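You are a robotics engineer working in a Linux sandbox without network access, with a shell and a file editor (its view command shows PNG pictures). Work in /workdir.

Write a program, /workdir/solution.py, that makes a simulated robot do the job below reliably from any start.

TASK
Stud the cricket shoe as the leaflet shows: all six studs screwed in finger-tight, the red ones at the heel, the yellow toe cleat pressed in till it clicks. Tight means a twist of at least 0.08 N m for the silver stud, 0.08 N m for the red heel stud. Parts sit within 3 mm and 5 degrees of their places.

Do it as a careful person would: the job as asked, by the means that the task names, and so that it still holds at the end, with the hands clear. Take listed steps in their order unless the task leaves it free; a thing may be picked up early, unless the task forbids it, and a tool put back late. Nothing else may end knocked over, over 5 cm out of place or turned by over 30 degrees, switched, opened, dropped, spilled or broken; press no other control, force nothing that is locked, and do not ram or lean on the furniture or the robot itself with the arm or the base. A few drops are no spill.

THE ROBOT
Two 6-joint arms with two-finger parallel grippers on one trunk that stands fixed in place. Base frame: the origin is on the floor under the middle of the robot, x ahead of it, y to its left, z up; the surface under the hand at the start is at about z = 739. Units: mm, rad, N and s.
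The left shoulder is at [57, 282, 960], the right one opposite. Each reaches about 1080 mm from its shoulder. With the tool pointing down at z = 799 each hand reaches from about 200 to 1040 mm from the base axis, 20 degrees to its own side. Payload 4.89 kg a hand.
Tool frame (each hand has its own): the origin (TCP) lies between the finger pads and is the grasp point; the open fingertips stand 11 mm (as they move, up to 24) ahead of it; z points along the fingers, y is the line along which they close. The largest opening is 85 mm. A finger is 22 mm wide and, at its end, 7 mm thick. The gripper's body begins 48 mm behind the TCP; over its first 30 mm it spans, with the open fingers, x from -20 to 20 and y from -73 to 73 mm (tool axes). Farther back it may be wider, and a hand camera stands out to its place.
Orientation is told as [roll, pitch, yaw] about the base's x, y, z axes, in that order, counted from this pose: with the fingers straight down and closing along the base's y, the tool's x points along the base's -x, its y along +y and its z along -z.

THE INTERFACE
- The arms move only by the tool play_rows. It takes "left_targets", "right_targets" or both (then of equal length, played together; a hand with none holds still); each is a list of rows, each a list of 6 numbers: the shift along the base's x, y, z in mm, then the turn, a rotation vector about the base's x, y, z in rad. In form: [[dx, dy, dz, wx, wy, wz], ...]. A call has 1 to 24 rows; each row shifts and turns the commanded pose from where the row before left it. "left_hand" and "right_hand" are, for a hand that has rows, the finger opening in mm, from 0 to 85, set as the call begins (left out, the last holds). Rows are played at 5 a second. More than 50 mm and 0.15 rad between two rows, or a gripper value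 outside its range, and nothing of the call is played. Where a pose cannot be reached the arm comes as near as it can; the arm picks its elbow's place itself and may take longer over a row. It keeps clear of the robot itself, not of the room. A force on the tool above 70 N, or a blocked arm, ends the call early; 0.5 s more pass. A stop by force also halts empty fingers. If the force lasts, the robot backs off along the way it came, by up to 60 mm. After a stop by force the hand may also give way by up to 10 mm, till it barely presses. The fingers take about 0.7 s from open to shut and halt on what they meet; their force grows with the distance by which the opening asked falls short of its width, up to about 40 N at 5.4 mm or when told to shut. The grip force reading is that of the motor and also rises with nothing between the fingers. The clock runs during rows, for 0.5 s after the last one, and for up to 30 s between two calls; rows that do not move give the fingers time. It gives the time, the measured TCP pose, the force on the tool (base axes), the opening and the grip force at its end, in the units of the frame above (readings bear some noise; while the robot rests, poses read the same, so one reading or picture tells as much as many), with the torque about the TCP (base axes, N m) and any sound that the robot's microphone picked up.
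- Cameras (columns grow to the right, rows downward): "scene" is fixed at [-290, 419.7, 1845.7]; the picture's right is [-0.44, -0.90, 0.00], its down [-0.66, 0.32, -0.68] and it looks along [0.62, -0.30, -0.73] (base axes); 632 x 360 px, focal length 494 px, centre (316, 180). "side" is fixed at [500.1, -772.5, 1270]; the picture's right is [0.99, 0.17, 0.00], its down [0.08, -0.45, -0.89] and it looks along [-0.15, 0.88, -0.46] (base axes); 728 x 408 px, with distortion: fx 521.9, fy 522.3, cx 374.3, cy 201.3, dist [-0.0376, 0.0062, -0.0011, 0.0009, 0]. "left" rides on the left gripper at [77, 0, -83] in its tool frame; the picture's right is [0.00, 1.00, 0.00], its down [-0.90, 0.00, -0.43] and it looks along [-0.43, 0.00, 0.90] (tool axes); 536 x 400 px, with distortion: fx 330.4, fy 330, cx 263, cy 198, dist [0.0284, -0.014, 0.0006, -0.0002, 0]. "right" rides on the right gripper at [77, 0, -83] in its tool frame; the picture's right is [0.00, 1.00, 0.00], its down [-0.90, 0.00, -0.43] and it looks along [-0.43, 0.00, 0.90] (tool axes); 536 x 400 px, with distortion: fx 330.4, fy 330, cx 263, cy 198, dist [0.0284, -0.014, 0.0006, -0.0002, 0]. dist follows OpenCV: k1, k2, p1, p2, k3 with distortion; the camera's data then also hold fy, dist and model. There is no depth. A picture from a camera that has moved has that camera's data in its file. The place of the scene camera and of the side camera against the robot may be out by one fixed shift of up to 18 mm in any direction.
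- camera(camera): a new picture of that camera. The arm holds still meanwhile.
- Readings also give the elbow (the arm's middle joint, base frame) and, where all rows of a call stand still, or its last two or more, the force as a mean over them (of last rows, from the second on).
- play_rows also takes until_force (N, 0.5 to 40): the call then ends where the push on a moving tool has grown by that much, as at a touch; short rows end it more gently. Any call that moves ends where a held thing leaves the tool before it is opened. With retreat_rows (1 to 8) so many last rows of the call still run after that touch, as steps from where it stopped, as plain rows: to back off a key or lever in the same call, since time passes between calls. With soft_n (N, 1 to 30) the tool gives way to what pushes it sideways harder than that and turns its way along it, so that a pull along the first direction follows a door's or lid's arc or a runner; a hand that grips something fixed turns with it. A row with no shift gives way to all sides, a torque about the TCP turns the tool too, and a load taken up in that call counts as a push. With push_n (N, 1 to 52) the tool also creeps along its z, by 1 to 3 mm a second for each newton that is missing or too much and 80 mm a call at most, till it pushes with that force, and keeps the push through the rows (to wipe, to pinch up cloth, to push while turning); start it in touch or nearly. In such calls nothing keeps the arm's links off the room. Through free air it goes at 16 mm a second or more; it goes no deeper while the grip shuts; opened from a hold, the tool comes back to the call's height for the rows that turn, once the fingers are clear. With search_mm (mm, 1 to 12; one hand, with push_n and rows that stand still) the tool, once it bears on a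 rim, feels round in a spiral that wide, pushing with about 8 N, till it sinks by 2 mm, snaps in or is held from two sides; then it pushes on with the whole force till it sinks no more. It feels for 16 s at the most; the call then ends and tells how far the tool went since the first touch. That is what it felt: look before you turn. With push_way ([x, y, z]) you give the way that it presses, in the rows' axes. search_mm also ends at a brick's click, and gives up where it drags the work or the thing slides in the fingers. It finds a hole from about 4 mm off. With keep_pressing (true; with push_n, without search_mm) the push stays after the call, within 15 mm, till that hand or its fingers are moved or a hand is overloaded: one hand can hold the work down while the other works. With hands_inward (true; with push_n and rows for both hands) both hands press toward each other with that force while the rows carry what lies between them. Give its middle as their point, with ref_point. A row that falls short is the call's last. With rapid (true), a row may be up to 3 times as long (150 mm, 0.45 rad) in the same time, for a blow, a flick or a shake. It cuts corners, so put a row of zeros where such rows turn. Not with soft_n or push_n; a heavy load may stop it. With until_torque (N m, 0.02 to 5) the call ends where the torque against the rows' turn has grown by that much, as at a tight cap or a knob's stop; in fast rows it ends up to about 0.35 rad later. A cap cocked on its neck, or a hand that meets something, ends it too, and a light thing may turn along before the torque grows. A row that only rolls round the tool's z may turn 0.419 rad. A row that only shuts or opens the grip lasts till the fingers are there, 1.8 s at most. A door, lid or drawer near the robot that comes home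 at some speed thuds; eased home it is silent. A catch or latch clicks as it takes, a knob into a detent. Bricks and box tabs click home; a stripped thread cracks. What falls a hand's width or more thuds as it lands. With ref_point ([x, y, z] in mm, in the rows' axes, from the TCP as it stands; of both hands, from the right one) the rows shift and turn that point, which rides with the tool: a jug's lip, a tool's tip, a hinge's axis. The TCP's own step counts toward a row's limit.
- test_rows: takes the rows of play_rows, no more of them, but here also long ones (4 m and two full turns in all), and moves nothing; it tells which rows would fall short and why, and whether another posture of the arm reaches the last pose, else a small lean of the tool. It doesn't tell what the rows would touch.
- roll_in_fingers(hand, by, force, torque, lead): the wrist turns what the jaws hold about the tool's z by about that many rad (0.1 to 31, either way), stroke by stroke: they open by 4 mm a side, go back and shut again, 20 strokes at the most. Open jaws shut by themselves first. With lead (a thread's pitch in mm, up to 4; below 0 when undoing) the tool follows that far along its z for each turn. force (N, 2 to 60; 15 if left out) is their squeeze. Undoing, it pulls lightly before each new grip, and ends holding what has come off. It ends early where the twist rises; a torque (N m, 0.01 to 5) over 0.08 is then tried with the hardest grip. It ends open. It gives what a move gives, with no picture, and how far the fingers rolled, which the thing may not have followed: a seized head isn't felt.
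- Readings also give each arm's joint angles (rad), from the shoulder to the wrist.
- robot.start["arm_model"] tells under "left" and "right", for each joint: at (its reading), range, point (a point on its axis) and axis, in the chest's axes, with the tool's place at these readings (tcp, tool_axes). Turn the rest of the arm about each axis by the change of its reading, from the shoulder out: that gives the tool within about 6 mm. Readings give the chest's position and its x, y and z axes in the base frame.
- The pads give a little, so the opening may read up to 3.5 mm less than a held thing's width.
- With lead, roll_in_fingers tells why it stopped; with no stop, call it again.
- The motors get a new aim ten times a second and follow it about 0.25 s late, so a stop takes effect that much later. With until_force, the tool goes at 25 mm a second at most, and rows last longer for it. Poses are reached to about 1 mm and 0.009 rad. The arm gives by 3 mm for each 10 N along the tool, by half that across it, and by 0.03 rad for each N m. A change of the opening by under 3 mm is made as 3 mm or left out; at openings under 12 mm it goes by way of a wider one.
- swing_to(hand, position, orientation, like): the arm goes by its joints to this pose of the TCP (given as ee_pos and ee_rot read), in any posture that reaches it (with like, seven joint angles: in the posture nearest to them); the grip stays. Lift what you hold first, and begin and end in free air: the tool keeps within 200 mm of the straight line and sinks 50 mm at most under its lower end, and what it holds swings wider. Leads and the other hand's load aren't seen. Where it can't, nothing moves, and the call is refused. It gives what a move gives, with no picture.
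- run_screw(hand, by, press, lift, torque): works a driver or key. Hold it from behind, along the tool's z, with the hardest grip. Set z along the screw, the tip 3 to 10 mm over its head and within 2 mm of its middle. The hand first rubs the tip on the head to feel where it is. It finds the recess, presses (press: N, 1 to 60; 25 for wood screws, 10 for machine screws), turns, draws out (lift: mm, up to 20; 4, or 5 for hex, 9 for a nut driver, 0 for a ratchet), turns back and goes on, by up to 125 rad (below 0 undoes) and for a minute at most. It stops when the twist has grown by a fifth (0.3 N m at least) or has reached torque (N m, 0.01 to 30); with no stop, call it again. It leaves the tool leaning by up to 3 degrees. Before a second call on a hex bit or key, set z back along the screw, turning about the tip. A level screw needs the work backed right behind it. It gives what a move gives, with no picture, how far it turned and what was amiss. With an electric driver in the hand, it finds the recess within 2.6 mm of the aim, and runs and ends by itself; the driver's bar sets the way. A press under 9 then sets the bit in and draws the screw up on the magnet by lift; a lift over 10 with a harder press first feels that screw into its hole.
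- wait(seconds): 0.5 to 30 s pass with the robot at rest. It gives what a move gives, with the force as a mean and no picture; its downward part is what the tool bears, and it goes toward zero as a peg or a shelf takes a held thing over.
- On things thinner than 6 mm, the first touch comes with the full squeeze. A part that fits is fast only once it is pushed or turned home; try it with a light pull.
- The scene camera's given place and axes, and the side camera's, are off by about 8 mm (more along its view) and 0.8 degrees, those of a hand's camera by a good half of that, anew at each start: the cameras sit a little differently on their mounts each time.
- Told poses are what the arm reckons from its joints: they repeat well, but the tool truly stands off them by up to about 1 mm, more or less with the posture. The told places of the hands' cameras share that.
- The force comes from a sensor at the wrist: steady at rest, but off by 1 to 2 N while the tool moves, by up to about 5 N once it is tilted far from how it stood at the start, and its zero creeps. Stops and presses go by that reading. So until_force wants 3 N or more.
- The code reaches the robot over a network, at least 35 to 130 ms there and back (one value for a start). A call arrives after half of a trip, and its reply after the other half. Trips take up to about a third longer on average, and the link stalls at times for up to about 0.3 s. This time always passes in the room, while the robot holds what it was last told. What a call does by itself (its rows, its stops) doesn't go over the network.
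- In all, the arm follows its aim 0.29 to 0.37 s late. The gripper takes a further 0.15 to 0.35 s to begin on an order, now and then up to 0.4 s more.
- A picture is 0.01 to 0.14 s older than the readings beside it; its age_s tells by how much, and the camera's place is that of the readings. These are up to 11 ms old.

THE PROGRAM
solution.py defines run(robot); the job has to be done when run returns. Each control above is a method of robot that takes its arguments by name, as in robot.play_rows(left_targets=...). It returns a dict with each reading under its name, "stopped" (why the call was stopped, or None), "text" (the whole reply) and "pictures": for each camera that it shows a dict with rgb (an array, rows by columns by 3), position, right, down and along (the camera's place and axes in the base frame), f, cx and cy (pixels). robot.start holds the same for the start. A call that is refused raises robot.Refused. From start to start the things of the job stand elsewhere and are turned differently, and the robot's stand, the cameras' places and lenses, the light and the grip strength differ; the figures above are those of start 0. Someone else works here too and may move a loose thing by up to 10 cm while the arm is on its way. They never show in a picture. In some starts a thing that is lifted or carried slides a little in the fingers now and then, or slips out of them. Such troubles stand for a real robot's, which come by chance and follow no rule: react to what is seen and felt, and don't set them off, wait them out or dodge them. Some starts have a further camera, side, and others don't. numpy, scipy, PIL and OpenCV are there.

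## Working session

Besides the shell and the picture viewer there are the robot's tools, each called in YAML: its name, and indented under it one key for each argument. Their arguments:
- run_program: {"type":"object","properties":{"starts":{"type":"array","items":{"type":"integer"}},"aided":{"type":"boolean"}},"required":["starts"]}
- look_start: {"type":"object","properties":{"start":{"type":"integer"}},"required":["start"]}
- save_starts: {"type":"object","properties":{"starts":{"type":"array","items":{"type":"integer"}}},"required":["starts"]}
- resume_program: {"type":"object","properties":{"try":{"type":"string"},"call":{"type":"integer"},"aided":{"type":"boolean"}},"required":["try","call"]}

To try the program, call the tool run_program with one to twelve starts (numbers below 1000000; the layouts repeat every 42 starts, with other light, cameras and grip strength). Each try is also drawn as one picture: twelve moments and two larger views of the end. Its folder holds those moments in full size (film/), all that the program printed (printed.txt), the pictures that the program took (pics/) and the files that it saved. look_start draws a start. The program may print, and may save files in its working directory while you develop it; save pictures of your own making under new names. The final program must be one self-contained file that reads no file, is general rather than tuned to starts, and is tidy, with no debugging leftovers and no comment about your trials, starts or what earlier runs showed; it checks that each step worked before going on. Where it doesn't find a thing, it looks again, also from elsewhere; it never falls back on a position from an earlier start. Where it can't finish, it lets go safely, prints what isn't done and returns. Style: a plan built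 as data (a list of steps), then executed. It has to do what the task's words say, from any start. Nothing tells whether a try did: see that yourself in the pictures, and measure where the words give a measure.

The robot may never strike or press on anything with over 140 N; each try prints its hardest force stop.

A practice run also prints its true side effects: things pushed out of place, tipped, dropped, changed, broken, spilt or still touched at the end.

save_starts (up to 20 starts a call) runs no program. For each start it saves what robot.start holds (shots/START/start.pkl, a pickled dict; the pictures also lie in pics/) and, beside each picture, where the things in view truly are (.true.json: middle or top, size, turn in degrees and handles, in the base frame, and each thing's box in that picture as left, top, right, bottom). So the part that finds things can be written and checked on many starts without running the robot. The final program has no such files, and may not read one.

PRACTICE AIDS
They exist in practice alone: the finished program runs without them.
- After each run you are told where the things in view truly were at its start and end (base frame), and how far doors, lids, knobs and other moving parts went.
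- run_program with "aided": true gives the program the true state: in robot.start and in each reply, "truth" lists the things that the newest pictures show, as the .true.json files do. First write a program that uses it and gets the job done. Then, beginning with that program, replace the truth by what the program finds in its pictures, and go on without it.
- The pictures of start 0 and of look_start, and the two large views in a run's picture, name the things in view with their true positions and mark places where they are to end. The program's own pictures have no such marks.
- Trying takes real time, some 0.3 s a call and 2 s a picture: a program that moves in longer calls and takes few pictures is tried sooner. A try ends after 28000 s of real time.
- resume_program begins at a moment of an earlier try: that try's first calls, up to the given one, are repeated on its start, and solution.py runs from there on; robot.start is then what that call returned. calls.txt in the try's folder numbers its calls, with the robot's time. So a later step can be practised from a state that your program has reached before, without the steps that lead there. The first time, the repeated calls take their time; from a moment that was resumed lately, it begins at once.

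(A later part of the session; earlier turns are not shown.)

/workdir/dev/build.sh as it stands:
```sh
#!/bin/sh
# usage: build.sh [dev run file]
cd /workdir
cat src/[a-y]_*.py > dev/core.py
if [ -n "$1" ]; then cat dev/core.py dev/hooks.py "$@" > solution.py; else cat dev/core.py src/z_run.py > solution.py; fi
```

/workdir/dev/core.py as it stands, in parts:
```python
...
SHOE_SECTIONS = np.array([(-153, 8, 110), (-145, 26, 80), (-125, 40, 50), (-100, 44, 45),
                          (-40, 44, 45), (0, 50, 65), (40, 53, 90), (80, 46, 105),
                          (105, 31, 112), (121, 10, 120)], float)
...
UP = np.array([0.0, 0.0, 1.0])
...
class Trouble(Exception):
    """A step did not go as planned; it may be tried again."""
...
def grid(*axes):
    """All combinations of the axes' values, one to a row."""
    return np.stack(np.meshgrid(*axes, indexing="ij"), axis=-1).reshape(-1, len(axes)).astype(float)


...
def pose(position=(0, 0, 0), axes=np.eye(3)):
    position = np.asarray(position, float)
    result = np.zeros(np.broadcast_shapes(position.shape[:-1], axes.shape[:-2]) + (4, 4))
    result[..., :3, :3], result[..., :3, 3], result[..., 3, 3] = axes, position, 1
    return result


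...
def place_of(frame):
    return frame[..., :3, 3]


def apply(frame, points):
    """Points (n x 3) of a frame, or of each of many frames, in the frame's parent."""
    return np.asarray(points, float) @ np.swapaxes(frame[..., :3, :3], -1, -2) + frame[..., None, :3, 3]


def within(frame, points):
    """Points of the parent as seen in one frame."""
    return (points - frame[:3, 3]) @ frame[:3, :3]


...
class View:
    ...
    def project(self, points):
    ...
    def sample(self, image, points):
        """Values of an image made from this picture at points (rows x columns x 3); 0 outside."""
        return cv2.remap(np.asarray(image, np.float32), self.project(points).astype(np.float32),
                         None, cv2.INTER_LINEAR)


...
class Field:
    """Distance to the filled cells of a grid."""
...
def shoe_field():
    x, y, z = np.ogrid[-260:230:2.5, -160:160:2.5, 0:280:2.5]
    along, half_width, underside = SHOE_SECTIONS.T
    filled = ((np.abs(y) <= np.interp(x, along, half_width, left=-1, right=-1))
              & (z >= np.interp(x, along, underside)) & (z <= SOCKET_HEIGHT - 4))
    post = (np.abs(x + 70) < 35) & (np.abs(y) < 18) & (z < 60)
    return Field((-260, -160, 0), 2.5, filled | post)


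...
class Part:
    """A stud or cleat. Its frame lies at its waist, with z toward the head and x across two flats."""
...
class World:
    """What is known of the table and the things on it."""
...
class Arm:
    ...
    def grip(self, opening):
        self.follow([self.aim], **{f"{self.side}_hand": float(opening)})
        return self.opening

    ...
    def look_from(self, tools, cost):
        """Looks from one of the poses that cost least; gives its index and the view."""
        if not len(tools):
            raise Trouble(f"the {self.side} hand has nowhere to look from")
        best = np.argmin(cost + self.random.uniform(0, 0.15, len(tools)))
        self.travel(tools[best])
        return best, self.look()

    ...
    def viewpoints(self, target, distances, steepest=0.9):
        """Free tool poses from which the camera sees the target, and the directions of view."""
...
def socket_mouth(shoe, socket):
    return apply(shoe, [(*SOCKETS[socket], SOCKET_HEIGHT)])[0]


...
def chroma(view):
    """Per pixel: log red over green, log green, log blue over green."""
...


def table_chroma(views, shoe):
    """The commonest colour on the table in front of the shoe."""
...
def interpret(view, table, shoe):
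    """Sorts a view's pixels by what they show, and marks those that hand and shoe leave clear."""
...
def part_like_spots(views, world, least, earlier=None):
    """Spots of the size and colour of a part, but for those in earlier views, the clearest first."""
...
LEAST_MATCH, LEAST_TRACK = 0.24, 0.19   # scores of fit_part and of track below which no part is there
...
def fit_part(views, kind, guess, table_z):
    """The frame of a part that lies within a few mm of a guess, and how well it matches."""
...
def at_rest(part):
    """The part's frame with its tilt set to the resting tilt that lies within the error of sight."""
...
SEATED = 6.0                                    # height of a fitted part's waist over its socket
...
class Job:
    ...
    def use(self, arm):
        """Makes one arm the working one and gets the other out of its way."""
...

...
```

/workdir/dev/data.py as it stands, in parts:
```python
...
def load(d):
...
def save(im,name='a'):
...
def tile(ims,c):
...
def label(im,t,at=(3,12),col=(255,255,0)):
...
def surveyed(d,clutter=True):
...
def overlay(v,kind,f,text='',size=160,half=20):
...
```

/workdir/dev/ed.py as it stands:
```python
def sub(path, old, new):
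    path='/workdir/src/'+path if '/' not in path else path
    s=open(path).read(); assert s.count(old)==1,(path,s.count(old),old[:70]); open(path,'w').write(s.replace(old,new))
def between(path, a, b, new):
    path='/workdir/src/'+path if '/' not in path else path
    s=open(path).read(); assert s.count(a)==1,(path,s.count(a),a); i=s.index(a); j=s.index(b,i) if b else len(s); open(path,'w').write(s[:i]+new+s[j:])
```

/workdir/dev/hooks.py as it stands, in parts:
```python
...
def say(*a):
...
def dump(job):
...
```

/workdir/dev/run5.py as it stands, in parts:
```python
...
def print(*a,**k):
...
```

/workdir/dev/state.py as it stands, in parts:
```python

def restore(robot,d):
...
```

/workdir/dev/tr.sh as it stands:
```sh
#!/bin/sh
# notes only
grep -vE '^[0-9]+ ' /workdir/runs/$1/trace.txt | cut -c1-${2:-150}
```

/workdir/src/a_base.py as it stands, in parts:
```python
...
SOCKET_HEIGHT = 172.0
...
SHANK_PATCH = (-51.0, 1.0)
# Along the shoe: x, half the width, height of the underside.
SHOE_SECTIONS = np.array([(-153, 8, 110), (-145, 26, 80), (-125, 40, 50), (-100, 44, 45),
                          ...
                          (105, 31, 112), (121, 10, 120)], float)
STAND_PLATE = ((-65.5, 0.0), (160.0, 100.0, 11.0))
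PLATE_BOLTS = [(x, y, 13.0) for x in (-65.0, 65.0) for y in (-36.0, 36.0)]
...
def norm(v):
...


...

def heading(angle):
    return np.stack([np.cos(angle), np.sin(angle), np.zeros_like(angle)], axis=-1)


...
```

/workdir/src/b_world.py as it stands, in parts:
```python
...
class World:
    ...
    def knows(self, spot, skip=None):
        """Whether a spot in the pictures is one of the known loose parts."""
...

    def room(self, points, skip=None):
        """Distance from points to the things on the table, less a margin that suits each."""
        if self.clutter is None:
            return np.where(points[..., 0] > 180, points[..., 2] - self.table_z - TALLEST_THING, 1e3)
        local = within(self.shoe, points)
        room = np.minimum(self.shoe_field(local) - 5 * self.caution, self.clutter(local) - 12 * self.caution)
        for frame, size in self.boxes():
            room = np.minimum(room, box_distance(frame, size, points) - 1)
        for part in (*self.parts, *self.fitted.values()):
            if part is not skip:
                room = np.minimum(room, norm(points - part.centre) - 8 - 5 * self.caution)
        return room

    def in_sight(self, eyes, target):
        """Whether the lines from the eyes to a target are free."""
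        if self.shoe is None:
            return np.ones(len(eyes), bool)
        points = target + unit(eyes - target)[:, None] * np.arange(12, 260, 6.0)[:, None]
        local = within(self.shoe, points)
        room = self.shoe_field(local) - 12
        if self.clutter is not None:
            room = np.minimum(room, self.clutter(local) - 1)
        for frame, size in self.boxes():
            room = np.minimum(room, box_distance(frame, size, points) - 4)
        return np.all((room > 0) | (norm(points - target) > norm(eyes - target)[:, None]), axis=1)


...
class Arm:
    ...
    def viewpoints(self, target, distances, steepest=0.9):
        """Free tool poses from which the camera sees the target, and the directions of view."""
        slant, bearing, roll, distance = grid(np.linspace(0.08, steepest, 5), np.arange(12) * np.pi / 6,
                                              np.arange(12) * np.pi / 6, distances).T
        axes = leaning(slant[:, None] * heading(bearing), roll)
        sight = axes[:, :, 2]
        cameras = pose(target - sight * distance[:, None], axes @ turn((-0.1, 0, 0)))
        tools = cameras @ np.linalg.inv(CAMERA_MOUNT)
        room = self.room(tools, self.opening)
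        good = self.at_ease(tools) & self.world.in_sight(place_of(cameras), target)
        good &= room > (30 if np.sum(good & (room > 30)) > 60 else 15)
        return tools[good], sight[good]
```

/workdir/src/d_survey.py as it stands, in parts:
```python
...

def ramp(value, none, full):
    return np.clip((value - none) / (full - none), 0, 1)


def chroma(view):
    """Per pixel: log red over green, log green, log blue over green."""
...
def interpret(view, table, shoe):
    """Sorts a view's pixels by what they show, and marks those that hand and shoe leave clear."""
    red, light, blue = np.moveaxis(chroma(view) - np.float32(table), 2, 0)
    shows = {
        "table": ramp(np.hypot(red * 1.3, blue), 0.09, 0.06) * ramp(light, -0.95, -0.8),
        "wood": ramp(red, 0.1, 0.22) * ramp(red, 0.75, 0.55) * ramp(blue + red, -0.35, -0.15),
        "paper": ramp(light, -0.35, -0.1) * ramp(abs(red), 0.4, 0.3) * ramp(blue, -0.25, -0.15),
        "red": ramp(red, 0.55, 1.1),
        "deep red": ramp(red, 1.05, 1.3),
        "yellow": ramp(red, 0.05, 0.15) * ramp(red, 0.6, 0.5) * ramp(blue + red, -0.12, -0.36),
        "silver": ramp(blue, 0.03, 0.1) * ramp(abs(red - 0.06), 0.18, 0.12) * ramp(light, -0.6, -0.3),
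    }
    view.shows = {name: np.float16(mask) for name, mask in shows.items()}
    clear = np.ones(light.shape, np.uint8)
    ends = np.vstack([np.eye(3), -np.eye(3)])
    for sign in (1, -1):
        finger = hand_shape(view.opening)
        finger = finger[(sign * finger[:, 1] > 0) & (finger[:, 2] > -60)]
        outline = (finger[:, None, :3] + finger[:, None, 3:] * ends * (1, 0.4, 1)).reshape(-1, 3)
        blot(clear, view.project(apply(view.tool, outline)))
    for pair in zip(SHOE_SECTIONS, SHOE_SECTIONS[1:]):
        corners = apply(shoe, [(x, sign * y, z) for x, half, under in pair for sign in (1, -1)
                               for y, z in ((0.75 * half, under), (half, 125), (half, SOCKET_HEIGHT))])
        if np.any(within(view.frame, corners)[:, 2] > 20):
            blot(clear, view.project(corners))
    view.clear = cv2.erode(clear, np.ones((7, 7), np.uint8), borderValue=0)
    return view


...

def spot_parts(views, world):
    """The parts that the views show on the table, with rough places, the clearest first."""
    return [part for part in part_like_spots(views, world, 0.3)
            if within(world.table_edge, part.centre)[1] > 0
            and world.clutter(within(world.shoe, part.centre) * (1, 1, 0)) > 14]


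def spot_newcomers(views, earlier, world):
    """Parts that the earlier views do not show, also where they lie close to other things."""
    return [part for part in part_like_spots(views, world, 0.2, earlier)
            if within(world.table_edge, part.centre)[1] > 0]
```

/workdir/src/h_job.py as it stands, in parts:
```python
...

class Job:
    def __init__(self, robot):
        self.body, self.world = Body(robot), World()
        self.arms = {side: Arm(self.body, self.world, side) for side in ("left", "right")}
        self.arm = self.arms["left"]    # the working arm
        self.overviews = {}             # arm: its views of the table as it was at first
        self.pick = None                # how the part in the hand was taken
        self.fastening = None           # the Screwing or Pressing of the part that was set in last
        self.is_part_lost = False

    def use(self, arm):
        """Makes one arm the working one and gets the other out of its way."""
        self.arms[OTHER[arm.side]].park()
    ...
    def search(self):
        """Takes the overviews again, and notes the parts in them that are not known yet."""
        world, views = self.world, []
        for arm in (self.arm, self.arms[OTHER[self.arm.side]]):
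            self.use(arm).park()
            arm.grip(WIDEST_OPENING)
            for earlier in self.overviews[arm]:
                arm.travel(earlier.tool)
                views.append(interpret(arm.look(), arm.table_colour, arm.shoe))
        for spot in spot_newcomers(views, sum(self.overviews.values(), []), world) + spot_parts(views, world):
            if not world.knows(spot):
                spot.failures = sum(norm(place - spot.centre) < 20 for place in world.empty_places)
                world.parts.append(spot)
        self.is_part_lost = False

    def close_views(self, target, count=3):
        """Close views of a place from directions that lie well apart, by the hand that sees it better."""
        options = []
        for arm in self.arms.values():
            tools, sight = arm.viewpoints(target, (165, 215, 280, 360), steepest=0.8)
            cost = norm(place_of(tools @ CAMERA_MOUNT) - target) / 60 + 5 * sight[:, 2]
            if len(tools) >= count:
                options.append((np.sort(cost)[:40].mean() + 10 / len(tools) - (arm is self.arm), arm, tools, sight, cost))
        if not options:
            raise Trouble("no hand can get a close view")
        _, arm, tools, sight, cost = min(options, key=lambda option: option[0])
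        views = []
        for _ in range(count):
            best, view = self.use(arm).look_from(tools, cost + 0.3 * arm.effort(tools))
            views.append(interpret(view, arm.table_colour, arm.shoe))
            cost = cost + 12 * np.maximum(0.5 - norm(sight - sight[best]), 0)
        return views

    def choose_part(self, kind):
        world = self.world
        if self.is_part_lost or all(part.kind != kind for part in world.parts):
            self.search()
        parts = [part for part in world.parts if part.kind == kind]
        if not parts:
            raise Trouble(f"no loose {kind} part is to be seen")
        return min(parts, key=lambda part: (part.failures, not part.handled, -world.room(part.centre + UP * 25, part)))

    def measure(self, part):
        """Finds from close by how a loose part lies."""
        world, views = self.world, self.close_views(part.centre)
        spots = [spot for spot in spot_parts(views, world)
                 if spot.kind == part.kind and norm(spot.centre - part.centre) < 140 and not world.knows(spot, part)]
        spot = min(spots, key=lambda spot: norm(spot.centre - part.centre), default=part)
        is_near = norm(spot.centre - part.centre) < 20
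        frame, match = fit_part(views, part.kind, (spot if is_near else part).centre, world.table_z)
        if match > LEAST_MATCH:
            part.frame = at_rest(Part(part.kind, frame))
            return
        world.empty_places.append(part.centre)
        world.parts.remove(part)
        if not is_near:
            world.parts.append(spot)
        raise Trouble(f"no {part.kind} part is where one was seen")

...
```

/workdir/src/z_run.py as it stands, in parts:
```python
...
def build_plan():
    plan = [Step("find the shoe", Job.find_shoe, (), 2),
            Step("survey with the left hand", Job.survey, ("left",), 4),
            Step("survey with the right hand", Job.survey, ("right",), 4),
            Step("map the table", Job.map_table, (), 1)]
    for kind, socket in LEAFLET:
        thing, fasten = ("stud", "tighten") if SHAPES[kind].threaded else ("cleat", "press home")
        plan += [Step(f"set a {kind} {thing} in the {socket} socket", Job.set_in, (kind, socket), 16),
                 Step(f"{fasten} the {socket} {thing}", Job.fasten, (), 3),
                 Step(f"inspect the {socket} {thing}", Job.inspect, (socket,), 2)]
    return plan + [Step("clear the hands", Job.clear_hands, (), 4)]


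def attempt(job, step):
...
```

run_program:
  starts: [29]
  aided: true

```text
start 29: the program ran to its end; ended at 71 s after 39 calls; force stops 0; side effects: none; picture: runs/030_start29/film.png
truly, at the start (base frame, mm): silver stud middle [283.0, 287.0, 747.0], turned 31.0 degrees; silver stud middle [300.0, 110.0, 747.0], turned 55.0 degrees; silver stud middle [292.0, -5.0, 747.0], turned -31.0 degrees; silver stud middle [303.0, -104.0, 747.0], turned -78.0 degrees; red heel stud middle [302.0, 214.0, 745.0], turned 7.0 degrees; red heel stud middle [421.0, -59.0, 745.0], turned 68.0 degrees; yellow toe cleat middle [270.0, 156.0, 745.0], turned 173.0 degrees; boot warmer leaflet middle [742.0, 621.0, 870.0], turned -88.0 degrees; long air duct middle [550.0, 443.0, 798.0], turned -85.0 degrees; boot warmer base middle [488.0, 611.0, 765.0], turned -88.0 degrees; orange nozzle middle [423.0, 444.0, 781.0], turned -90.0 degrees; short air duct middle [553.0, 373.0, 770.0], turned -85.0 degrees; long stud block middle [355.0, -55.0, 746.0], turned -88.0 degrees; charcoal filter middle [321.0, 664.0, 762.0], turned -84.0 degrees; filter hood middle [326.0, 544.0, 748.0], turned -88.0 degrees; orange nozzle middle [381.0, 367.0, 781.0], turned -90.0 degrees
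truly, at the end (base frame, mm): silver stud middle [283.0, 287.0, 747.0], turned 31.0 degrees; silver stud middle [300.0, 110.0, 747.0], turned 55.0 degrees; silver stud middle [292.0, -5.0, 747.0], turned -31.0 degrees; silver stud middle [303.0, -104.0, 747.0], turned -78.0 degrees; red heel stud middle [302.0, 214.0, 745.0], turned 7.0 degrees; red heel stud middle [421.0, -59.0, 745.0], turned 68.0 degrees; yellow toe cleat middle [270.0, 156.0, 745.0], turned 173.0 degrees; long stud block middle [355.0, -55.0, 746.0], turned -88.0 degrees; short stud block middle [346.0, 175.0, 746.0], turned -88.0 degrees; orange clamp knob middle [345.0, -276.0, 746.0], turned -88.0 degrees; black riser middle [434.0, -262.0, 759.0], turned -84.0 degrees; orange nozzle middle [381.0, 367.0, 781.0], turned -90.0 degrees; dark side brush middle [555.0, -292.0, 753.0], turned -88.0 degrees; orange nozzle middle [423.0, 444.0, 781.0], turned -90.0 degrees; flat tread brush middle [360.0, -405.0, 757.0], turned -90.0 degrees; long air duct middle [550.0, 443.0, 798.0], turned -85.0 degrees
260
260
260
260
260
```

```bash
cd /workdir && cat > dev/run7.py <<'EOF'

def run(robot):
    job=restore(robot,"030_start29"); w=job.world
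    w.parts=[p for p in w.parts if p.kind!="silver"]
    for s in ("far ball","far front","near ball"): w.fitted[s]=Part("silver",pose(socket_mouth(w.shoe,s)+UP*SEATED))
    try:
        for side,spot,way in (("left",(-50,-62,25),(0,1,0)),("left",(-165,-10,25),(1,0.3,0)),("right",(20,-10,25),(-1,0.5,0)),("right",(20,-10,25),(-1,0,0))):
            arm=job.use(job.arms[side]); arm.grip(85); t=apply(w.shoe,[spot])[0]
            tools,sight=arm.viewpoints(t,(190,240,300),1.35)
            say(len(tools))
            if len(tools): b,_=arm.look_from(tools,-30*sight@(w.shoe[:3,:3]@way)); say(sight[b]@w.shoe[:3,:3])
    finally: dump(job)
EOF
sh dev/build.sh src/z_run.py dev/run5.py dev/state.py dev/run7.py
```

```text
(no output)
```

resume_program:
  try: "028_start29"
  call: 486
  aided: true

```text
start 29: the program ran to its end; ended at 1003 s after 13 calls; force stops 0; side effects: none; picture: runs/031_start29/film.png
truly, at the start (base frame, mm): silver stud middle [283.0, 287.0, 747.0], turned 31.0 degrees; silver stud middle [300.0, 110.0, 747.0], turned 55.0 degrees; silver stud middle [292.0, -5.0, 747.0], turned -31.0 degrees; silver stud middle [303.0, -104.0, 747.0], turned -78.0 degrees; red heel stud middle [302.0, 214.0, 745.0], turned 7.0 degrees; red heel stud middle [421.0, -59.0, 745.0], turned 68.0 degrees; yellow toe cleat middle [270.0, 156.0, 745.0], turned 173.0 degrees; boot warmer leaflet middle [742.0, 621.0, 870.0], turned -88.0 degrees; long air duct middle [550.0, 443.0, 798.0], turned -85.0 degrees; boot warmer base middle [488.0, 611.0, 765.0], turned -88.0 degrees; orange nozzle middle [423.0, 444.0, 781.0], turned -90.0 degrees; short air duct middle [553.0, 373.0, 770.0], turned -85.0 degrees; long stud block middle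 [355.0, -55.0, 746.0], turned -88.0 degrees; charcoal filter middle [321.0, 664.0, 762.0], turned -84.0 degrees; filter hood middle [326.0, 544.0, 748.0], turned -88.0 degrees; orange nozzle middle [381.0, 367.0, 781.0], turned -90.0 degrees
truly, at the end (base frame, mm): silver stud middle [528.0, 35.0, 913.0], turned 67.0 degrees; silver stud middle [467.0, 33.0, 913.0], turned -30.0 degrees; silver stud middle [525.0, -13.0, 913.0], turned 91.0 degrees; silver stud middle [488.0, 74.0, 757.0], turned -56.0 degrees; red heel stud middle [302.0, 214.0, 745.0], turned 7.0 degrees; red heel stud middle [421.0, -59.0, 745.0], turned 68.0 degrees; yellow toe cleat middle [270.0, 156.0, 745.0], turned 173.0 degrees; stud leaflet middle [763.0, -21.0, 870.0], turned -90.0 degrees; dark side brush middle [555.0, -292.0, 753.0], turned -88.0 degrees; black riser middle [434.0, -262.0, 759.0], turned -84.0 degrees; long stud block middle [355.0, -55.0, 746.0], turned -88.0 degrees; orange clamp knob middle [345.0, -276.0, 746.0], turned -88.0 degrees; short stud block middle [346.0, 175.0, 746.0], turned -88.0 degrees; flat tread brush middle [360.0, -405.0, 757.0], turned -90.0 degrees; orange nozzle middle [423.0, 444.0, 781.0], turned -90.0 degrees; boot brush base middle [529.0, -493.0, 787.0], turned -88.0 degrees
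```

```bash
cd /workdir && sh dev/tr.sh 031_start29; cat > /tmp/t.py <<'EOF'
import sys; sys.path.insert(0,'/workdir/dev')
from data import *
L,V=load('/workdir/runs/031_start29'); ims=[]
for v in V:
    shoe=L['cal'][v.side][1]; im=label(v.rgb*1.3,'')
    for x,h,u in SHOE_SECTIONS:
        P=v.project(apply(shoe,[(x,-h,168),(x,-h,u),(x,h,u)])); cv2.polylines(im,[np.int32(P)],False,(0,255,255),1)
    ims.append(im)
save(tile(ims,2))
EOF
python /tmp/t.py
```

```text
187
[ 0.03  0.86 -0.51]
203
[ 0.58  0.31 -0.76]
18
[-0.41  0.76 -0.51]
18
[-0.76 -0.41 -0.51]
```

View /tmp/v/a.png

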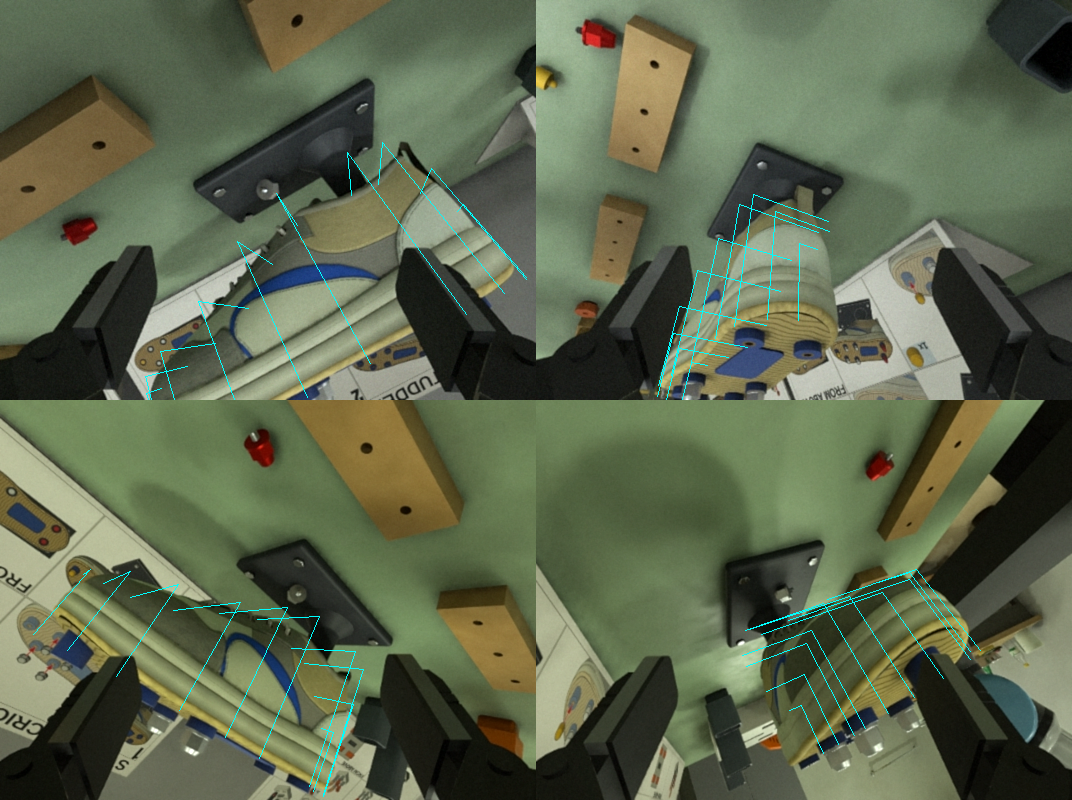

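```bash
cd /workdir && cat > dev/t_carve.py <<'EOF'
from data import *
xs=np.arange(-170,131,10.); ys=np.arange(-70,71,2.); zs=np.arange(10,180,2.)
P=grid(xs,ys,zs).reshape(len(xs)*len(ys),len(zs),3); free=np.zeros(P.shape[:2]); 
for d in ['031_start29','024_start6','024_start16','028_start20','028_start22','028_start27','028_start24','028_start28']:
    L,V=load('/workdir/runs/'+d)
    V0=load('/workdir/runs/030_start29')[1] if d.startswith('031') else V
    for side in('left','right'):
        shoe=L['cal'][side][1]; t=table_chroma([v for v in V0[:15] if v.side==side],shoe)
        for v in V:
            if v.side!=side: continue
            red,light,blue=np.moveaxis(chroma(v)-np.float32(t),2,0)
            m=(np.hypot(red*1.3,blue)<0.06)&(light>-0.85)
            if d.startswith('031'): m|=(light<-0.6)&(blue>0.22)&(red>-0.1)&(red<.2)&(blue<.5)&(light>-1.25)
            m=cv2.morphologyEx(m.astype(np.uint8),cv2.MORPH_OPEN,np.ones((9,9)))
            W=apply(shoe,P); ok=within(v.frame,W)[...,2]>60
            free+=(v.sample(m,W)>0.9)*ok*(3 if d.startswith('031') else 1)
free=free.reshape(len(xs),len(ys),len(zs)); np.save('/tmp/free.npy',free)
w=World(); M=(w.shoe_field(P)==0).reshape(free.shape)
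ims=[]
for i,x in enumerate(xs):
    g=255*np.exp(-free[i]/4); im=np.dstack([g,g,g]); e=M[i]&~ndimage.binary_erosion(M[i]); im[e]=(255,0,0)
    im[35,5::10]=(0,160,0); im[5::10,25]=(0,160,0)
    ims.append(label(cv2.resize(im.transpose(1,0,2)[::-1],None,fx=2,fy=2,interpolation=0),int(x),col=(0,200,255)))
save(tile(ims,8))
EOF
cd dev && python t_carve.py
```

```text
(no output)
```

View /tmp/v/a.png

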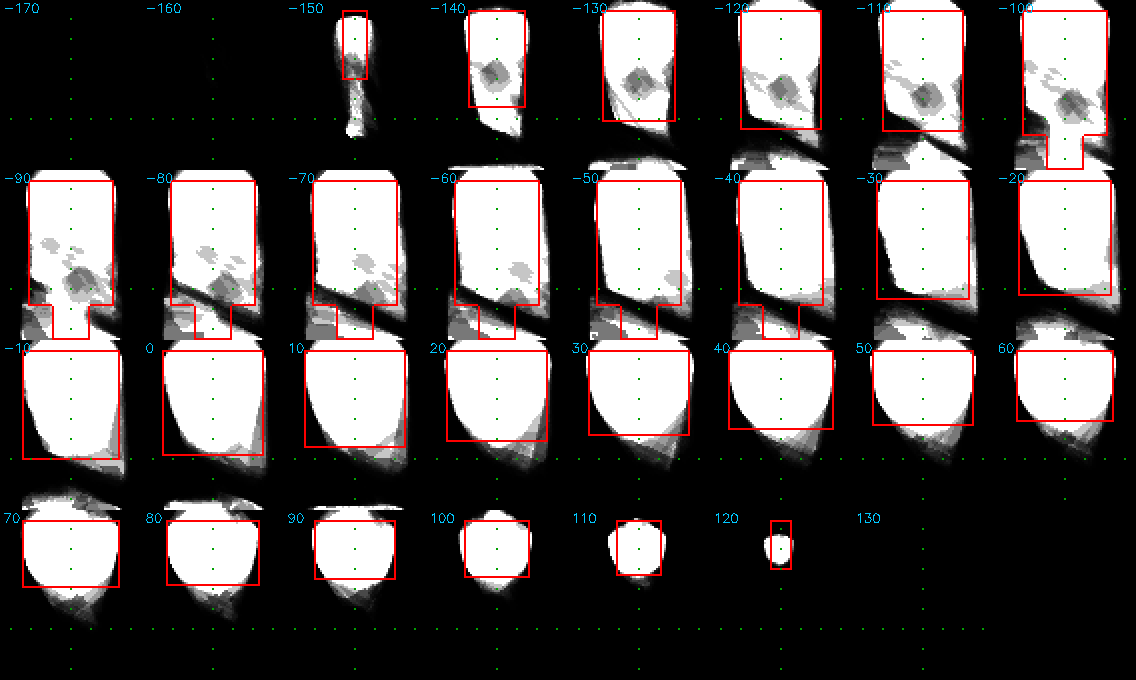

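```bash
cd /workdir && python - <<'EOF'
import sys; sys.path.insert(0,'dev')
from ed import *
between('a_base.py','# Along the shoe: x, half','STAND_PLATE =','''# Along the shoe: x, half the width at the sole, half the width at the underside, height of that.
SHOE_SECTIONS = np.array([(-155, 10, 8, 42), (-145, 26, 14, 42), (-125, 40, 28, 54), (-100, 44, 36, 58),
                          (-45, 44, 34, 58), (-20, 47, 26, 58), (0, 50, 22, 67), (40, 53, 20, 89),
                          (80, 46, 20, 103), (105, 31, 18, 112), (122, 12, 8, 120)], float)
SHOE_WELT = 138.0       # height from which the shoe has its full width
STAND_POST = -91.0      # its place along the shoe
''')
between('a_base.py','''    along, half_width, underside = SHOE_SECTIONS.T''','''    return Field((-260''','''    wide, narrow, underside = (np.interp(x, SHOE_SECTIONS[:, 0], column, -1, -1) for column in SHOE_SECTIONS.T[1:])
    half_width = narrow + (wide - narrow) * np.sin(np.pi / 2 * ramp(z, underside, SHOE_WELT))
    filled = (np.abs(y) <= half_width) & (z >= underside) & (z <= SOCKET_HEIGHT - 4)
    post = (np.hypot(x - STAND_POST, y) < np.interp(z, (12, 26), (31, 21))) & (z < 70)
''')
sub('d_survey.py','''def ramp(value, none, full):
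    return np.clip((value - none) / (full - none), 0, 1)


''','')
sub('a_base.py','''def heading(angle):''','''def ramp(value, none, full):
    return np.clip((value - none) / (full - none), 0, 1)


def heading(angle):''')
sub('d_survey.py','''for x, half, under in pair for sign in (1, -1)
                               for y, z in ((0.75 * half, under), (half, 125), (half, SOCKET_HEIGHT))])''','''for x, wide, narrow, under in pair for sign in (1, -1)
                               for y, z in ((narrow, under), (wide, (under + SHOE_WELT) / 2), (wide, SOCKET_HEIGHT))])''')
EOF
sh dev/build.sh src/z_run.py dev/run5.py dev/state.py dev/run7.py; cat > /tmp/t.py <<'EOF'
import sys; sys.path.insert(0,'/workdir/dev')
from data import *
L,V=load('/workdir/runs/031_start29'); ims=[]
for v in V[0],V[2],V[3]:
    shoe=L['cal'][v.side][1]; c=v.project(apply(shoe,[(-70,0,30)])[0])
    im=label(cv2.resize(cv2.getRectSubPix(255*(v.rgb/200)**.6,(190,190),tuple(map(float,c))),None,fx=2,fy=2),'')
    for r,z in((31,11),(21,26),(21,50)):
        P=(v.project(apply(shoe,heading(np.linspace(0,6.28,30))*r+(-91,0,z)))-c)*2+190
        for p in np.int32(P): im[p[1],p[0]]=(0,255,255)
    ims.append(im)
save(tile(ims,3))
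EOF
python /tmp/t.py
```

```text
Traceback (most recent call last):
  File "<stdin>", line 10, in <module>
  File "/workdir/dev/ed.py", line 6, in between
    s=open(path).read(); assert s.count(a)==1,(path,s.count(a),a); i=s.index(a); j=s.index(b,i) if b else len(s); open(path,'w').write(s[:i]+new+s[j:])
                                ^^^^^^^^^^^^^
AssertionError: ('/workdir/src/a_base.py', 0, '    along, half_width, underside = SHOE_SECTIONS.T')
```

View /tmp/v/a.png

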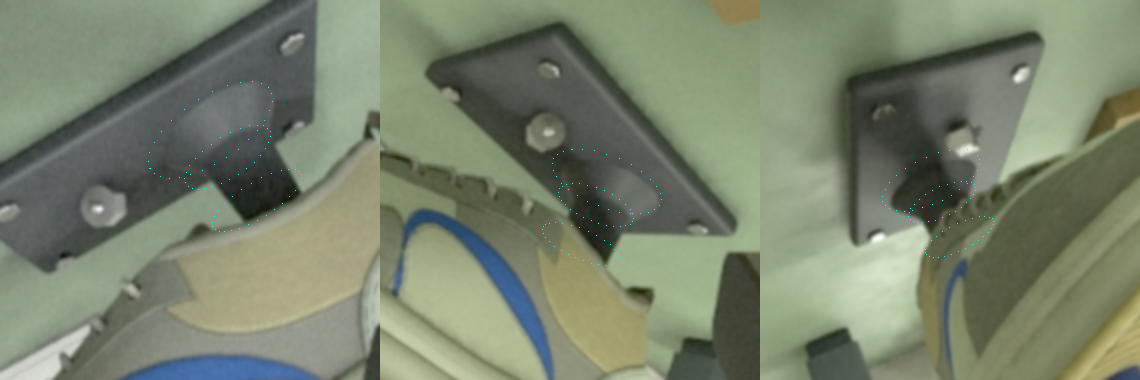

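```bash
cd /workdir && python - <<'EOF'
import sys; sys.path.insert(0,'dev')
from ed import *
sub('a_base.py','STAND_POST = -91.0','STAND_POST = -94.0')
between('b_world.py','''    along, half_width, underside = SHOE_SECTIONS.T''','''    return Field((-260''','''    wide, narrow, underside = (np.interp(x, SHOE_SECTIONS[:, 0], column, -1, -1) for column in SHOE_SECTIONS.T[1:])
    half_width = narrow + (wide - narrow) * np.sin(np.pi / 2 * ramp(z, underside, SHOE_WELT))
    filled = (np.abs(y) <= half_width) & (z >= underside) & (z <= SOCKET_HEIGHT - 4)
    post = (np.hypot(x - STAND_POST, y) < np.interp(z, (12, 26), (29, 18))) & (z < 70)
''')
sub('d_survey.py','''def ramp(value, none, full):
    return np.clip((value - none) / (full - none), 0, 1)


''','')
sub('a_base.py','''def heading(angle):''','''def ramp(value, none, full):
    return np.clip((value - none) / (full - none), 0, 1)


def heading(angle):''')
sub('d_survey.py','''for x, half, under in pair for sign in (1, -1)
                               for y, z in ((0.75 * half, under), (half, 125), (half, SOCKET_HEIGHT))])''','''for x, wide, narrow, under in pair for sign in (1, -1)
                               for y, z in ((narrow, under), (wide, (under + SHOE_WELT) / 2), (wide, SOCKET_HEIGHT))])''')
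sub('b_world.py',"room = self.shoe_field(local) - 12","room = self.shoe_field(local) - 9")
sub('b_world.py',"grid(np.linspace(0.08, steepest, 5), np.arange(12)","grid(np.arange(0.08, steepest, 0.19), np.arange(12)")
sub('h_job.py',"steepest=0.8)","steepest=1.3)")
sub('h_job.py',"/ 60 + 5 * sight[:, 2]\n","/ 60 + np.interp(-sight[:, 2], (0, 0.6, 1), (12, 2, 0))\n")
sub('h_job.py','''}


class Job:''','''}
# Places under, behind and far beside the shoe, of which the overviews show little.
HIDING_PLACES = [(-35, -15, 20), (60, 0, 10), (-165, 0, 10), (130, 70, 10), (-150, 80, 10), (0, 85, 10),
                 (-370, -170, 10), (370, -200, 10)]


class Job:''')
sub('h_job.py','''        self.is_part_lost = False

    def use''','''        self.is_part_lost = False
        self.unsearched = []            # hiding places that were not looked at since the last search

    def use''')
between('h_job.py','''        for spot in spot_newcomers(''','''    def close_views''','''        world.note(spot_newcomers(views, sum(self.overviews.values(), []), world) + spot_parts(views, world))
        self.is_part_lost, self.unsearched = False, list(apply(world.shoe, HIDING_PLACES))

''')
sub('b_world.py','''    def room(self, points, skip=None):''','''    def note(self, spots):
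        """Takes spots for loose parts; those where nothing was found before count as doubtful."""
        for spot in spots:
            if not self.knows(spot):
                spot.failures = sum(norm(place - spot.centre) < 20 for place in self.empty_places)
                self.parts.append(spot)

    def room(self, points, skip=None):''')
between('h_job.py','''        if self.is_part_lost or all(''','''        parts = [part for part in world.parts if''','''        is_missing = all(part.kind != kind for part in world.parts)
        if self.is_part_lost or is_missing and not self.unsearched:
            self.search()
        elif is_missing:
            world.note(spot_parts(self.close_views(self.unsearched.pop(0)), world))
''')
sub('z_run.py','(kind, socket), 16)','(kind, socket), 22)')
EOF
cat > dev/run7.py <<'EOF'

def run(robot):
    job=restore(robot,"030_start29"); w=job.world
    w.parts=[p for p in w.parts if p.kind!="silver"]; job.unsearched=list(apply(w.shoe, HIDING_PLACES))
    for s in ("far ball","far front","near ball"): w.fitted[s]=Part("silver",pose(socket_mouth(w.shoe,s)+UP*SEATED))
    try:
        job.arm.grip(25)
        for step in build_plan()[13:14]: print(step.what+str(attempt(job,step._replace(tries=3))))
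    finally: dump(job)
EOF
sh dev/build.sh src/z_run.py dev/run5.py dev/state.py dev/run7.py
```

```text
(no output)
```

resume_program:
  try: "028_start29"
  call: 486
  aided: true

```text
start 29: the program ran to its end; ended at 1033 s after 26 calls; force stops 0; side effects: none; picture: runs/032_start29/film.png
truly, at the start (base frame, mm): silver stud middle [283.0, 287.0, 747.0], turned 31.0 degrees; silver stud middle [300.0, 110.0, 747.0], turned 55.0 degrees; silver stud middle [292.0, -5.0, 747.0], turned -31.0 degrees; silver stud middle [303.0, -104.0, 747.0], turned -78.0 degrees; red heel stud middle [302.0, 214.0, 745.0], turned 7.0 degrees; red heel stud middle [421.0, -59.0, 745.0], turned 68.0 degrees; yellow toe cleat middle [270.0, 156.0, 745.0], turned 173.0 degrees; boot warmer leaflet middle [742.0, 621.0, 870.0], turned -88.0 degrees; long air duct middle [550.0, 443.0, 798.0], turned -85.0 degrees; boot warmer base middle [488.0, 611.0, 765.0], turned -88.0 degrees; orange nozzle middle [423.0, 444.0, 781.0], turned -90.0 degrees; short air duct middle [553.0, 373.0, 770.0], turned -85.0 degrees; long stud block middle [355.0, -55.0, 746.0], turned -88.0 degrees; charcoal filter middle [321.0, 664.0, 762.0], turned -84.0 degrees; filter hood middle [326.0, 544.0, 748.0], turned -88.0 degrees; orange nozzle middle [381.0, 367.0, 781.0], turned -90.0 degrees
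truly, at the end (base frame, mm): silver stud middle [528.0, 35.0, 913.0], turned 67.0 degrees; silver stud middle [467.0, 33.0, 913.0], turned -30.0 degrees; silver stud middle [525.0, -13.0, 913.0], turned 91.0 degrees; red heel stud middle [302.0, 214.0, 745.0], turned 7.0 degrees; red heel stud middle [421.0, -59.0, 745.0], turned 68.0 degrees; yellow toe cleat middle [270.0, 156.0, 745.0], turned 173.0 degrees; short stud block middle [346.0, 175.0, 746.0], turned -88.0 degrees; orange nozzle middle [381.0, 367.0, 781.0], turned -90.0 degrees; long stud block middle [355.0, -55.0, 746.0], turned -88.0 degrees
silver stud in the near front socket: no silver part is where one was seen.
silver stud in the near front socket: no silver part is where one was seen.
silver stud in the near front socket: no silver part is where one was seen.
set a silver stud in the near front socketFalse
```

```bash
cd /workdir && sh dev/tr.sh 032_start29 | head -30
```

```text
===== near front 984.6
   > fit_part silver [291.33 184.45 759.39] tilt 76 match 0.07 off guess [-4.2   2.46 11.91]
PRINT Trying to set a silver stud in the near front socket: no silver part is where one was seen.
===== near front 1009.9
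   > fit_part silver [319.8  129.79 741.74] tilt 94 match 0.17 off guess [ 2.49  3.13 -5.74]
PRINT Trying to set a silver stud in the near front socket: no silver part is where one was seen.
===== near front 1022.5
   > fit_part silver [319.24 172.52 731.95] tilt 98 match 0.15 off guess [  1.47  -2.18 -15.53]
PRINT Trying to set a silver stud in the near front socket: no silver part is where one was seen.
PRINT set a silver stud in the near front socketFalse
```

```bash
cd /workdir && cat > /tmp/t.py <<'EOF'
import sys; sys.path.insert(0,'/workdir/dev')
from data import *
L0,V0,w=surveyed('/workdir/runs/030_start29'); L,V=load('/workdir/runs/032_start29'); ims=[]
for v in V: interpret(v,[u for u in V0 if u.side==v.side][0].table,w.shoe)
print([(p.kind,within(w.shoe,p.centre).round().tolist()) for p in part_like_spots(V[:3],w,.2)])
for v in V[:3]: ims.append(cv2.resize(v.rgb*1.2,None,fx=.7,fy=.7))
for v in V[:3]: ims.append(cv2.resize(np.float32(np.dstack([v.shows['silver']*255,v.shows['table']*100,v.clear*100])),None,fx=.7,fy=.7))
for v in V[:3]:
    x,y=np.int32(v.project(np.array([488,74,757.]))); c=(chroma(v)-[u for u in V0 if u.side==v.side][0].table)[y-7:y+8,x-7:x+8].reshape(-1,3); print(np.percentile(c,[15,50,85],axis=0).T.ravel())
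save(tile(ims,3))
EOF
python /tmp/t.py
```

```text
[('red', [94.0, -80.0, 10.0]), ('red', [-172.0, -186.0, 10.0]), ('silver', [-92.0, -176.0, 10.0]), ('silver', [-36.0, 0.0, 19.0]), ('silver', [-148.0, -196.0, 10.0]), ('silver', [-140.0, -174.0, 10.0]), ('silver', [-162.0, -172.0, 10.0])]
[ 0.08  0.1   0.12 -0.76 -0.63 -0.21  0.13  0.15  0.18]
[ 0.09  0.1   0.12 -0.99 -0.54 -0.29  0.14  0.18  0.2 ]
[ 0.04  0.06  0.1  -0.77 -0.51 -0.17  0.09  0.11  0.14]
```

View /tmp/v/a.png

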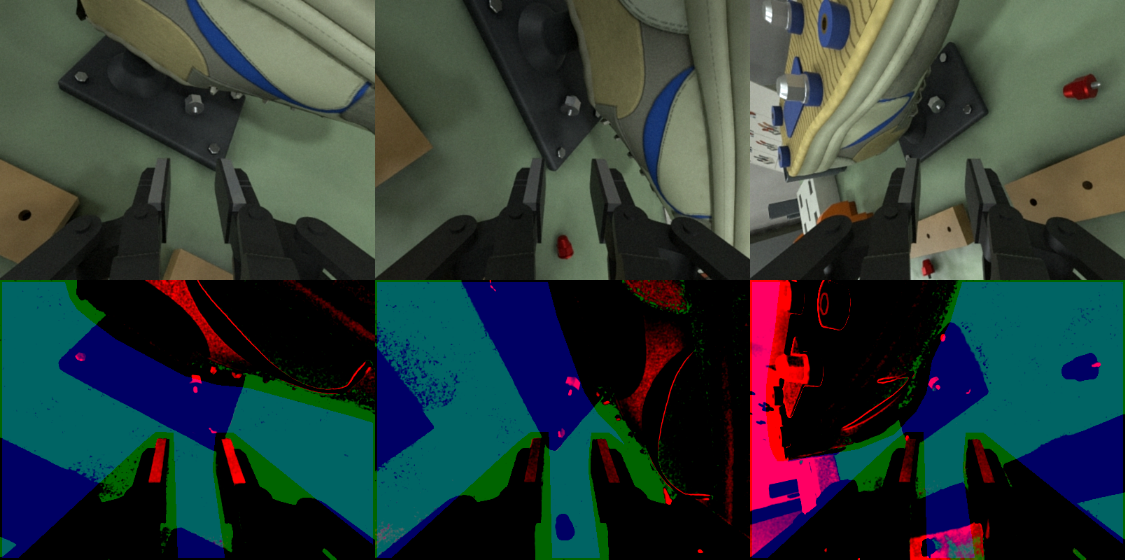

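```bash
cd /workdir && python - <<'EOF'
import sys; sys.path.insert(0,'dev')
from ed import *
sub('d_survey.py','''def spot_newcomers(''','''def spots_around(views, world, place, reach):
    """What close views show within reach of a place, even if faintly, the nearest first."""
    spots = sorted(spot_parts(views, world, 0.17), key=lambda spot: norm(spot.centre - place))
    return [spot for spot in spots if norm(spot.centre - place) < reach]


def spot_newcomers(''')
sub('d_survey.py','def spot_parts(views, world):','def spot_parts(views, world, least=0.3):')
sub('d_survey.py','part_like_spots(views, world, 0.3)','part_like_spots(views, world, least)')
sub('h_job.py','''            world.note(spot_parts(self.close_views(self.unsearched.pop(0)), world))
''','''            place = self.unsearched.pop(0)
            world.note(spots_around(self.close_views(place), world, place, 85))
''')
between('h_job.py','''        spots = [spot for spot in spot_parts(views, world)
''','''        raise Trouble(f"no {part.kind} part is where''','''        spots = [spot for spot in spots_around(views, world, part.centre, 140)
                 if spot.kind == part.kind and not world.knows(spot, part)]
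        near = [spot for spot in spots if norm(spot.centre - part.centre) < 20]
        frame, match = fit_part(views, part.kind, (near + [part])[0].centre, world.table_z)
        if match > LEAST_MATCH:
            part.frame = at_rest(Part(part.kind, frame))
            return
        world.empty_places.append(part.centre)
        world.parts.remove(part)
        if not near:
            world.note(spot for spot in spots[:2] if fit_part(views, spot.kind, spot.centre, world.table_z)[1] > 0.12)
''')
EOF
cat > /tmp/t.py <<'EOF'
import sys,re; sys.path.insert(0,'/workdir/dev')
from data import *
for f in sorted(glob.glob('/workdir/runs/02[248]_*/trace.txt')):
    T=open(f).read().split('\n'); idx=[i for i,l in enumerate(T) if 'where one was seen' in l]
    if not idx or 'start29' in f or '022_start6' in f: continue
    L,V,w=surveyed(f[:-10])
    for i in idx[:3]:
        m=re.search(r'fit_part (\w+) \[(.*?)\].*guess \[(.*?)\]',T[i-1]); g=np.array(m[2].split(),float)-np.array(m[3].split(),float); k=int(T[i-2].split()[-1]); vs=V[k-2:k+1]
        tr=[np.array(t['centre']) for v in vs for t in v.truth if t['name'].startswith(m[1])]
        print(f[14:-10],m[1],[(round(norm(s.centre-g)),'err',round(min([norm(s.centre-t) for t in tr]+[999])),round(fit_part(vs,s.kind,s.centre,w.table_z)[1],2)) for s in spots_around(vs,w,g,140) if s.kind==m[1]],'true at',sorted({round(norm(t-g)) for t in tr})[:2])
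EOF
sh dev/build.sh src/z_run.py dev/run5.py dev/state.py dev/run7.py; python /tmp/t.py | sed 's/np.float64//g'
```

```text
024_start14 silver [(50, 'err', 3, (0.33)), (104, 'err', 94, (0.09))] true at [48, 211]
024_start15 silver [(80, 'err', 5, (0.39))] true at [81, 269]
024_start16 silver [(103, 'err', 4, (0.17))] true at [81, 102]
024_start19 silver [(84, 'err', 4, (0.19)), (95, 'err', 157, (0.11)), (102, 'err', 31, (0.17)), (109, 'err', 171, (0.08)), (135, 'err', 196, (0.15))] true at [81, 86]
024_start6 red [(2, 'err', 2, (0.12)), (86, 'err', 3, (0.17))] true at [3, 88]
024_start6 red [(22, 'err', 2, (0.46))] true at [21, 270]
028_start18 red [(25, 'err', 4, (0.49))] true at [23, 367]
028_start23 red [(88, 'err', 3, (0.21))] true at [86, 384]
028_start27 silver [] true at [5, 94]
```

```bash
cd /workdir && python - <<'EOF'
import sys; sys.path.insert(0,'dev')
from ed import *
sub('h_job.py','''spots[:2] if fit_part(views, spot.kind, spot.centre, world.table_z)[1] > 0.12)''','''spots[:1] if fit_part(views, spot.kind, spot.centre, world.table_z)[1] > 0.18)''')
EOF
sh dev/build.sh src/z_run.py dev/run5.py dev/state.py dev/run7.py
cat > /tmp/t.py <<'EOF'
import sys,re; sys.path.insert(0,'/workdir/dev')
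from data import *
ims=[]
for d in '024_start6','028_start27':
    f='/workdir/runs/%s/trace.txt'%d
    T=open(f).read().split('\n'); i=[i for i,l in enumerate(T) if 'where one was seen' in l][0]
    L,V,w=surveyed(f[:-10]); print(T[i-1])
    m=re.search(r'fit_part (\w+) \[(.*?)\].*guess \[(.*?)\]',T[i-1]); g=np.array(m[2].split(),float)-np.array(m[3].split(),float); k=int(T[i-2].split()[-1]); vs=V[k-2:k+1]
    print(within(w.shoe,g),[(t['centre'],t['tilt']) for t in vs[0].truth if norm(t['centre']-g)<20])
    F,s=fit_part(vs,m[1],g,w.table_z)
    ims+=[overlay(v,m[1],F,'%.2f d%.0f'%(s,norm(place_of(v.frame)-g)),180,35) for v in vs]
save(tile(ims,6))
EOF
python /tmp/t.py
```

```text
   > fit_part red [ 418.81 -172.76  748.63] tilt 2 match 0.13 off guess [ 0.68 -3.28  5.64]
[130. -68.  10.] [([420.0, -168.0, 741.0], 99)]
   > fit_part silver [ 389.64 -287.36  738.9 ] tilt 24 match 0.17 off guess [ 1.46  4.76 -1.84]
[ 238. -184.   10.] [([389.0, -287.0, 740.0], 0)]
```

View /tmp/v/a.png

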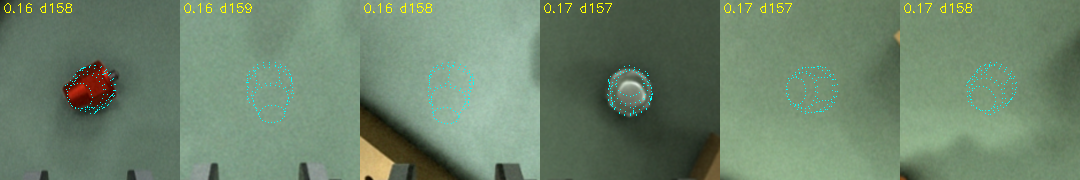

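resume_program:
  try: "028_start29"
  call: 486
  aided: true

```text
start 29: the program ran to its end; ended at 1051 s after 28 calls; force stops 0; side effects: none; picture: runs/033_start29/film.png
truly, at the start (base frame, mm): silver stud middle [283.0, 287.0, 747.0], turned 31.0 degrees; silver stud middle [300.0, 110.0, 747.0], turned 55.0 degrees; silver stud middle [292.0, -5.0, 747.0], turned -31.0 degrees; silver stud middle [303.0, -104.0, 747.0], turned -78.0 degrees; red heel stud middle [302.0, 214.0, 745.0], turned 7.0 degrees; red heel stud middle [421.0, -59.0, 745.0], turned 68.0 degrees; yellow toe cleat middle [270.0, 156.0, 745.0], turned 173.0 degrees; boot warmer leaflet middle [742.0, 621.0, 870.0], turned -88.0 degrees; long air duct middle [550.0, 443.0, 798.0], turned -85.0 degrees; boot warmer base middle [488.0, 611.0, 765.0], turned -88.0 degrees; orange nozzle middle [423.0, 444.0, 781.0], turned -90.0 degrees; short air duct middle [553.0, 373.0, 770.0], turned -85.0 degrees; long stud block middle [355.0, -55.0, 746.0], turned -88.0 degrees; charcoal filter middle [321.0, 664.0, 762.0], turned -84.0 degrees; filter hood middle [326.0, 544.0, 748.0], turned -88.0 degrees; orange nozzle middle [381.0, 367.0, 781.0], turned -90.0 degrees
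truly, at the end (base frame, mm): silver stud middle [528.0, 35.0, 913.0], turned 67.0 degrees; silver stud middle [467.0, 33.0, 913.0], turned -30.0 degrees; silver stud middle [525.0, -13.0, 913.0], turned 91.0 degrees; silver stud middle [488.0, 74.0, 757.0], turned -56.0 degrees; red heel stud middle [302.0, 214.0, 745.0], turned 7.0 degrees; red heel stud middle [421.0, -59.0, 745.0], turned 68.0 degrees; short stud block middle [346.0, 175.0, 746.0], turned -88.0 degrees; long stud block middle [355.0, -55.0, 746.0], turned -88.0 degrees; orange nozzle middle [381.0, 367.0, 781.0], turned -90.0 degrees; black riser middle [434.0, -262.0, 759.0], turned -84.0 degrees; stud leaflet middle [763.0, -21.0, 870.0], turned -90.0 degrees; orange clamp knob middle [345.0, -276.0, 746.0], turned -88.0 degrees; dark side brush middle [555.0, -292.0, 753.0], turned -88.0 degrees
silver stud in the near front socket: no hand can get at the silver part.
silver stud in the near front socket: no hand can get at the silver part.
silver stud in the near front socket: no hand can get at the silver part.
set a silver stud in the near front socketFalse
```

```bash
cd /workdir && sh dev/tr.sh 033_start29 | head -30
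```

```text
===== near front 984.6
   > fit_part silver [488.54  74.66 757.7 ] tilt 94 match 0.49 off guess [-8.41 -3.73  1.22]
PRINT Trying to set a silver stud in the near front socket: no hand can get at the silver part.
===== near front 1014.5
   > fit_part silver [488.56  74.54 757.72] tilt 97 match 0.47 off guess [-8.45 -1.85  1.23]
PRINT Trying to set a silver stud in the near front socket: no hand can get at the silver part.
===== near front 1031.2
   > fit_part silver [488.93  74.65 757.27] tilt 97 match 0.48 off guess [-8.08 -1.74  0.79]
PRINT Trying to set a silver stud in the near front socket: no hand can get at the silver part.
PRINT set a silver stud in the near front socketFalse
```

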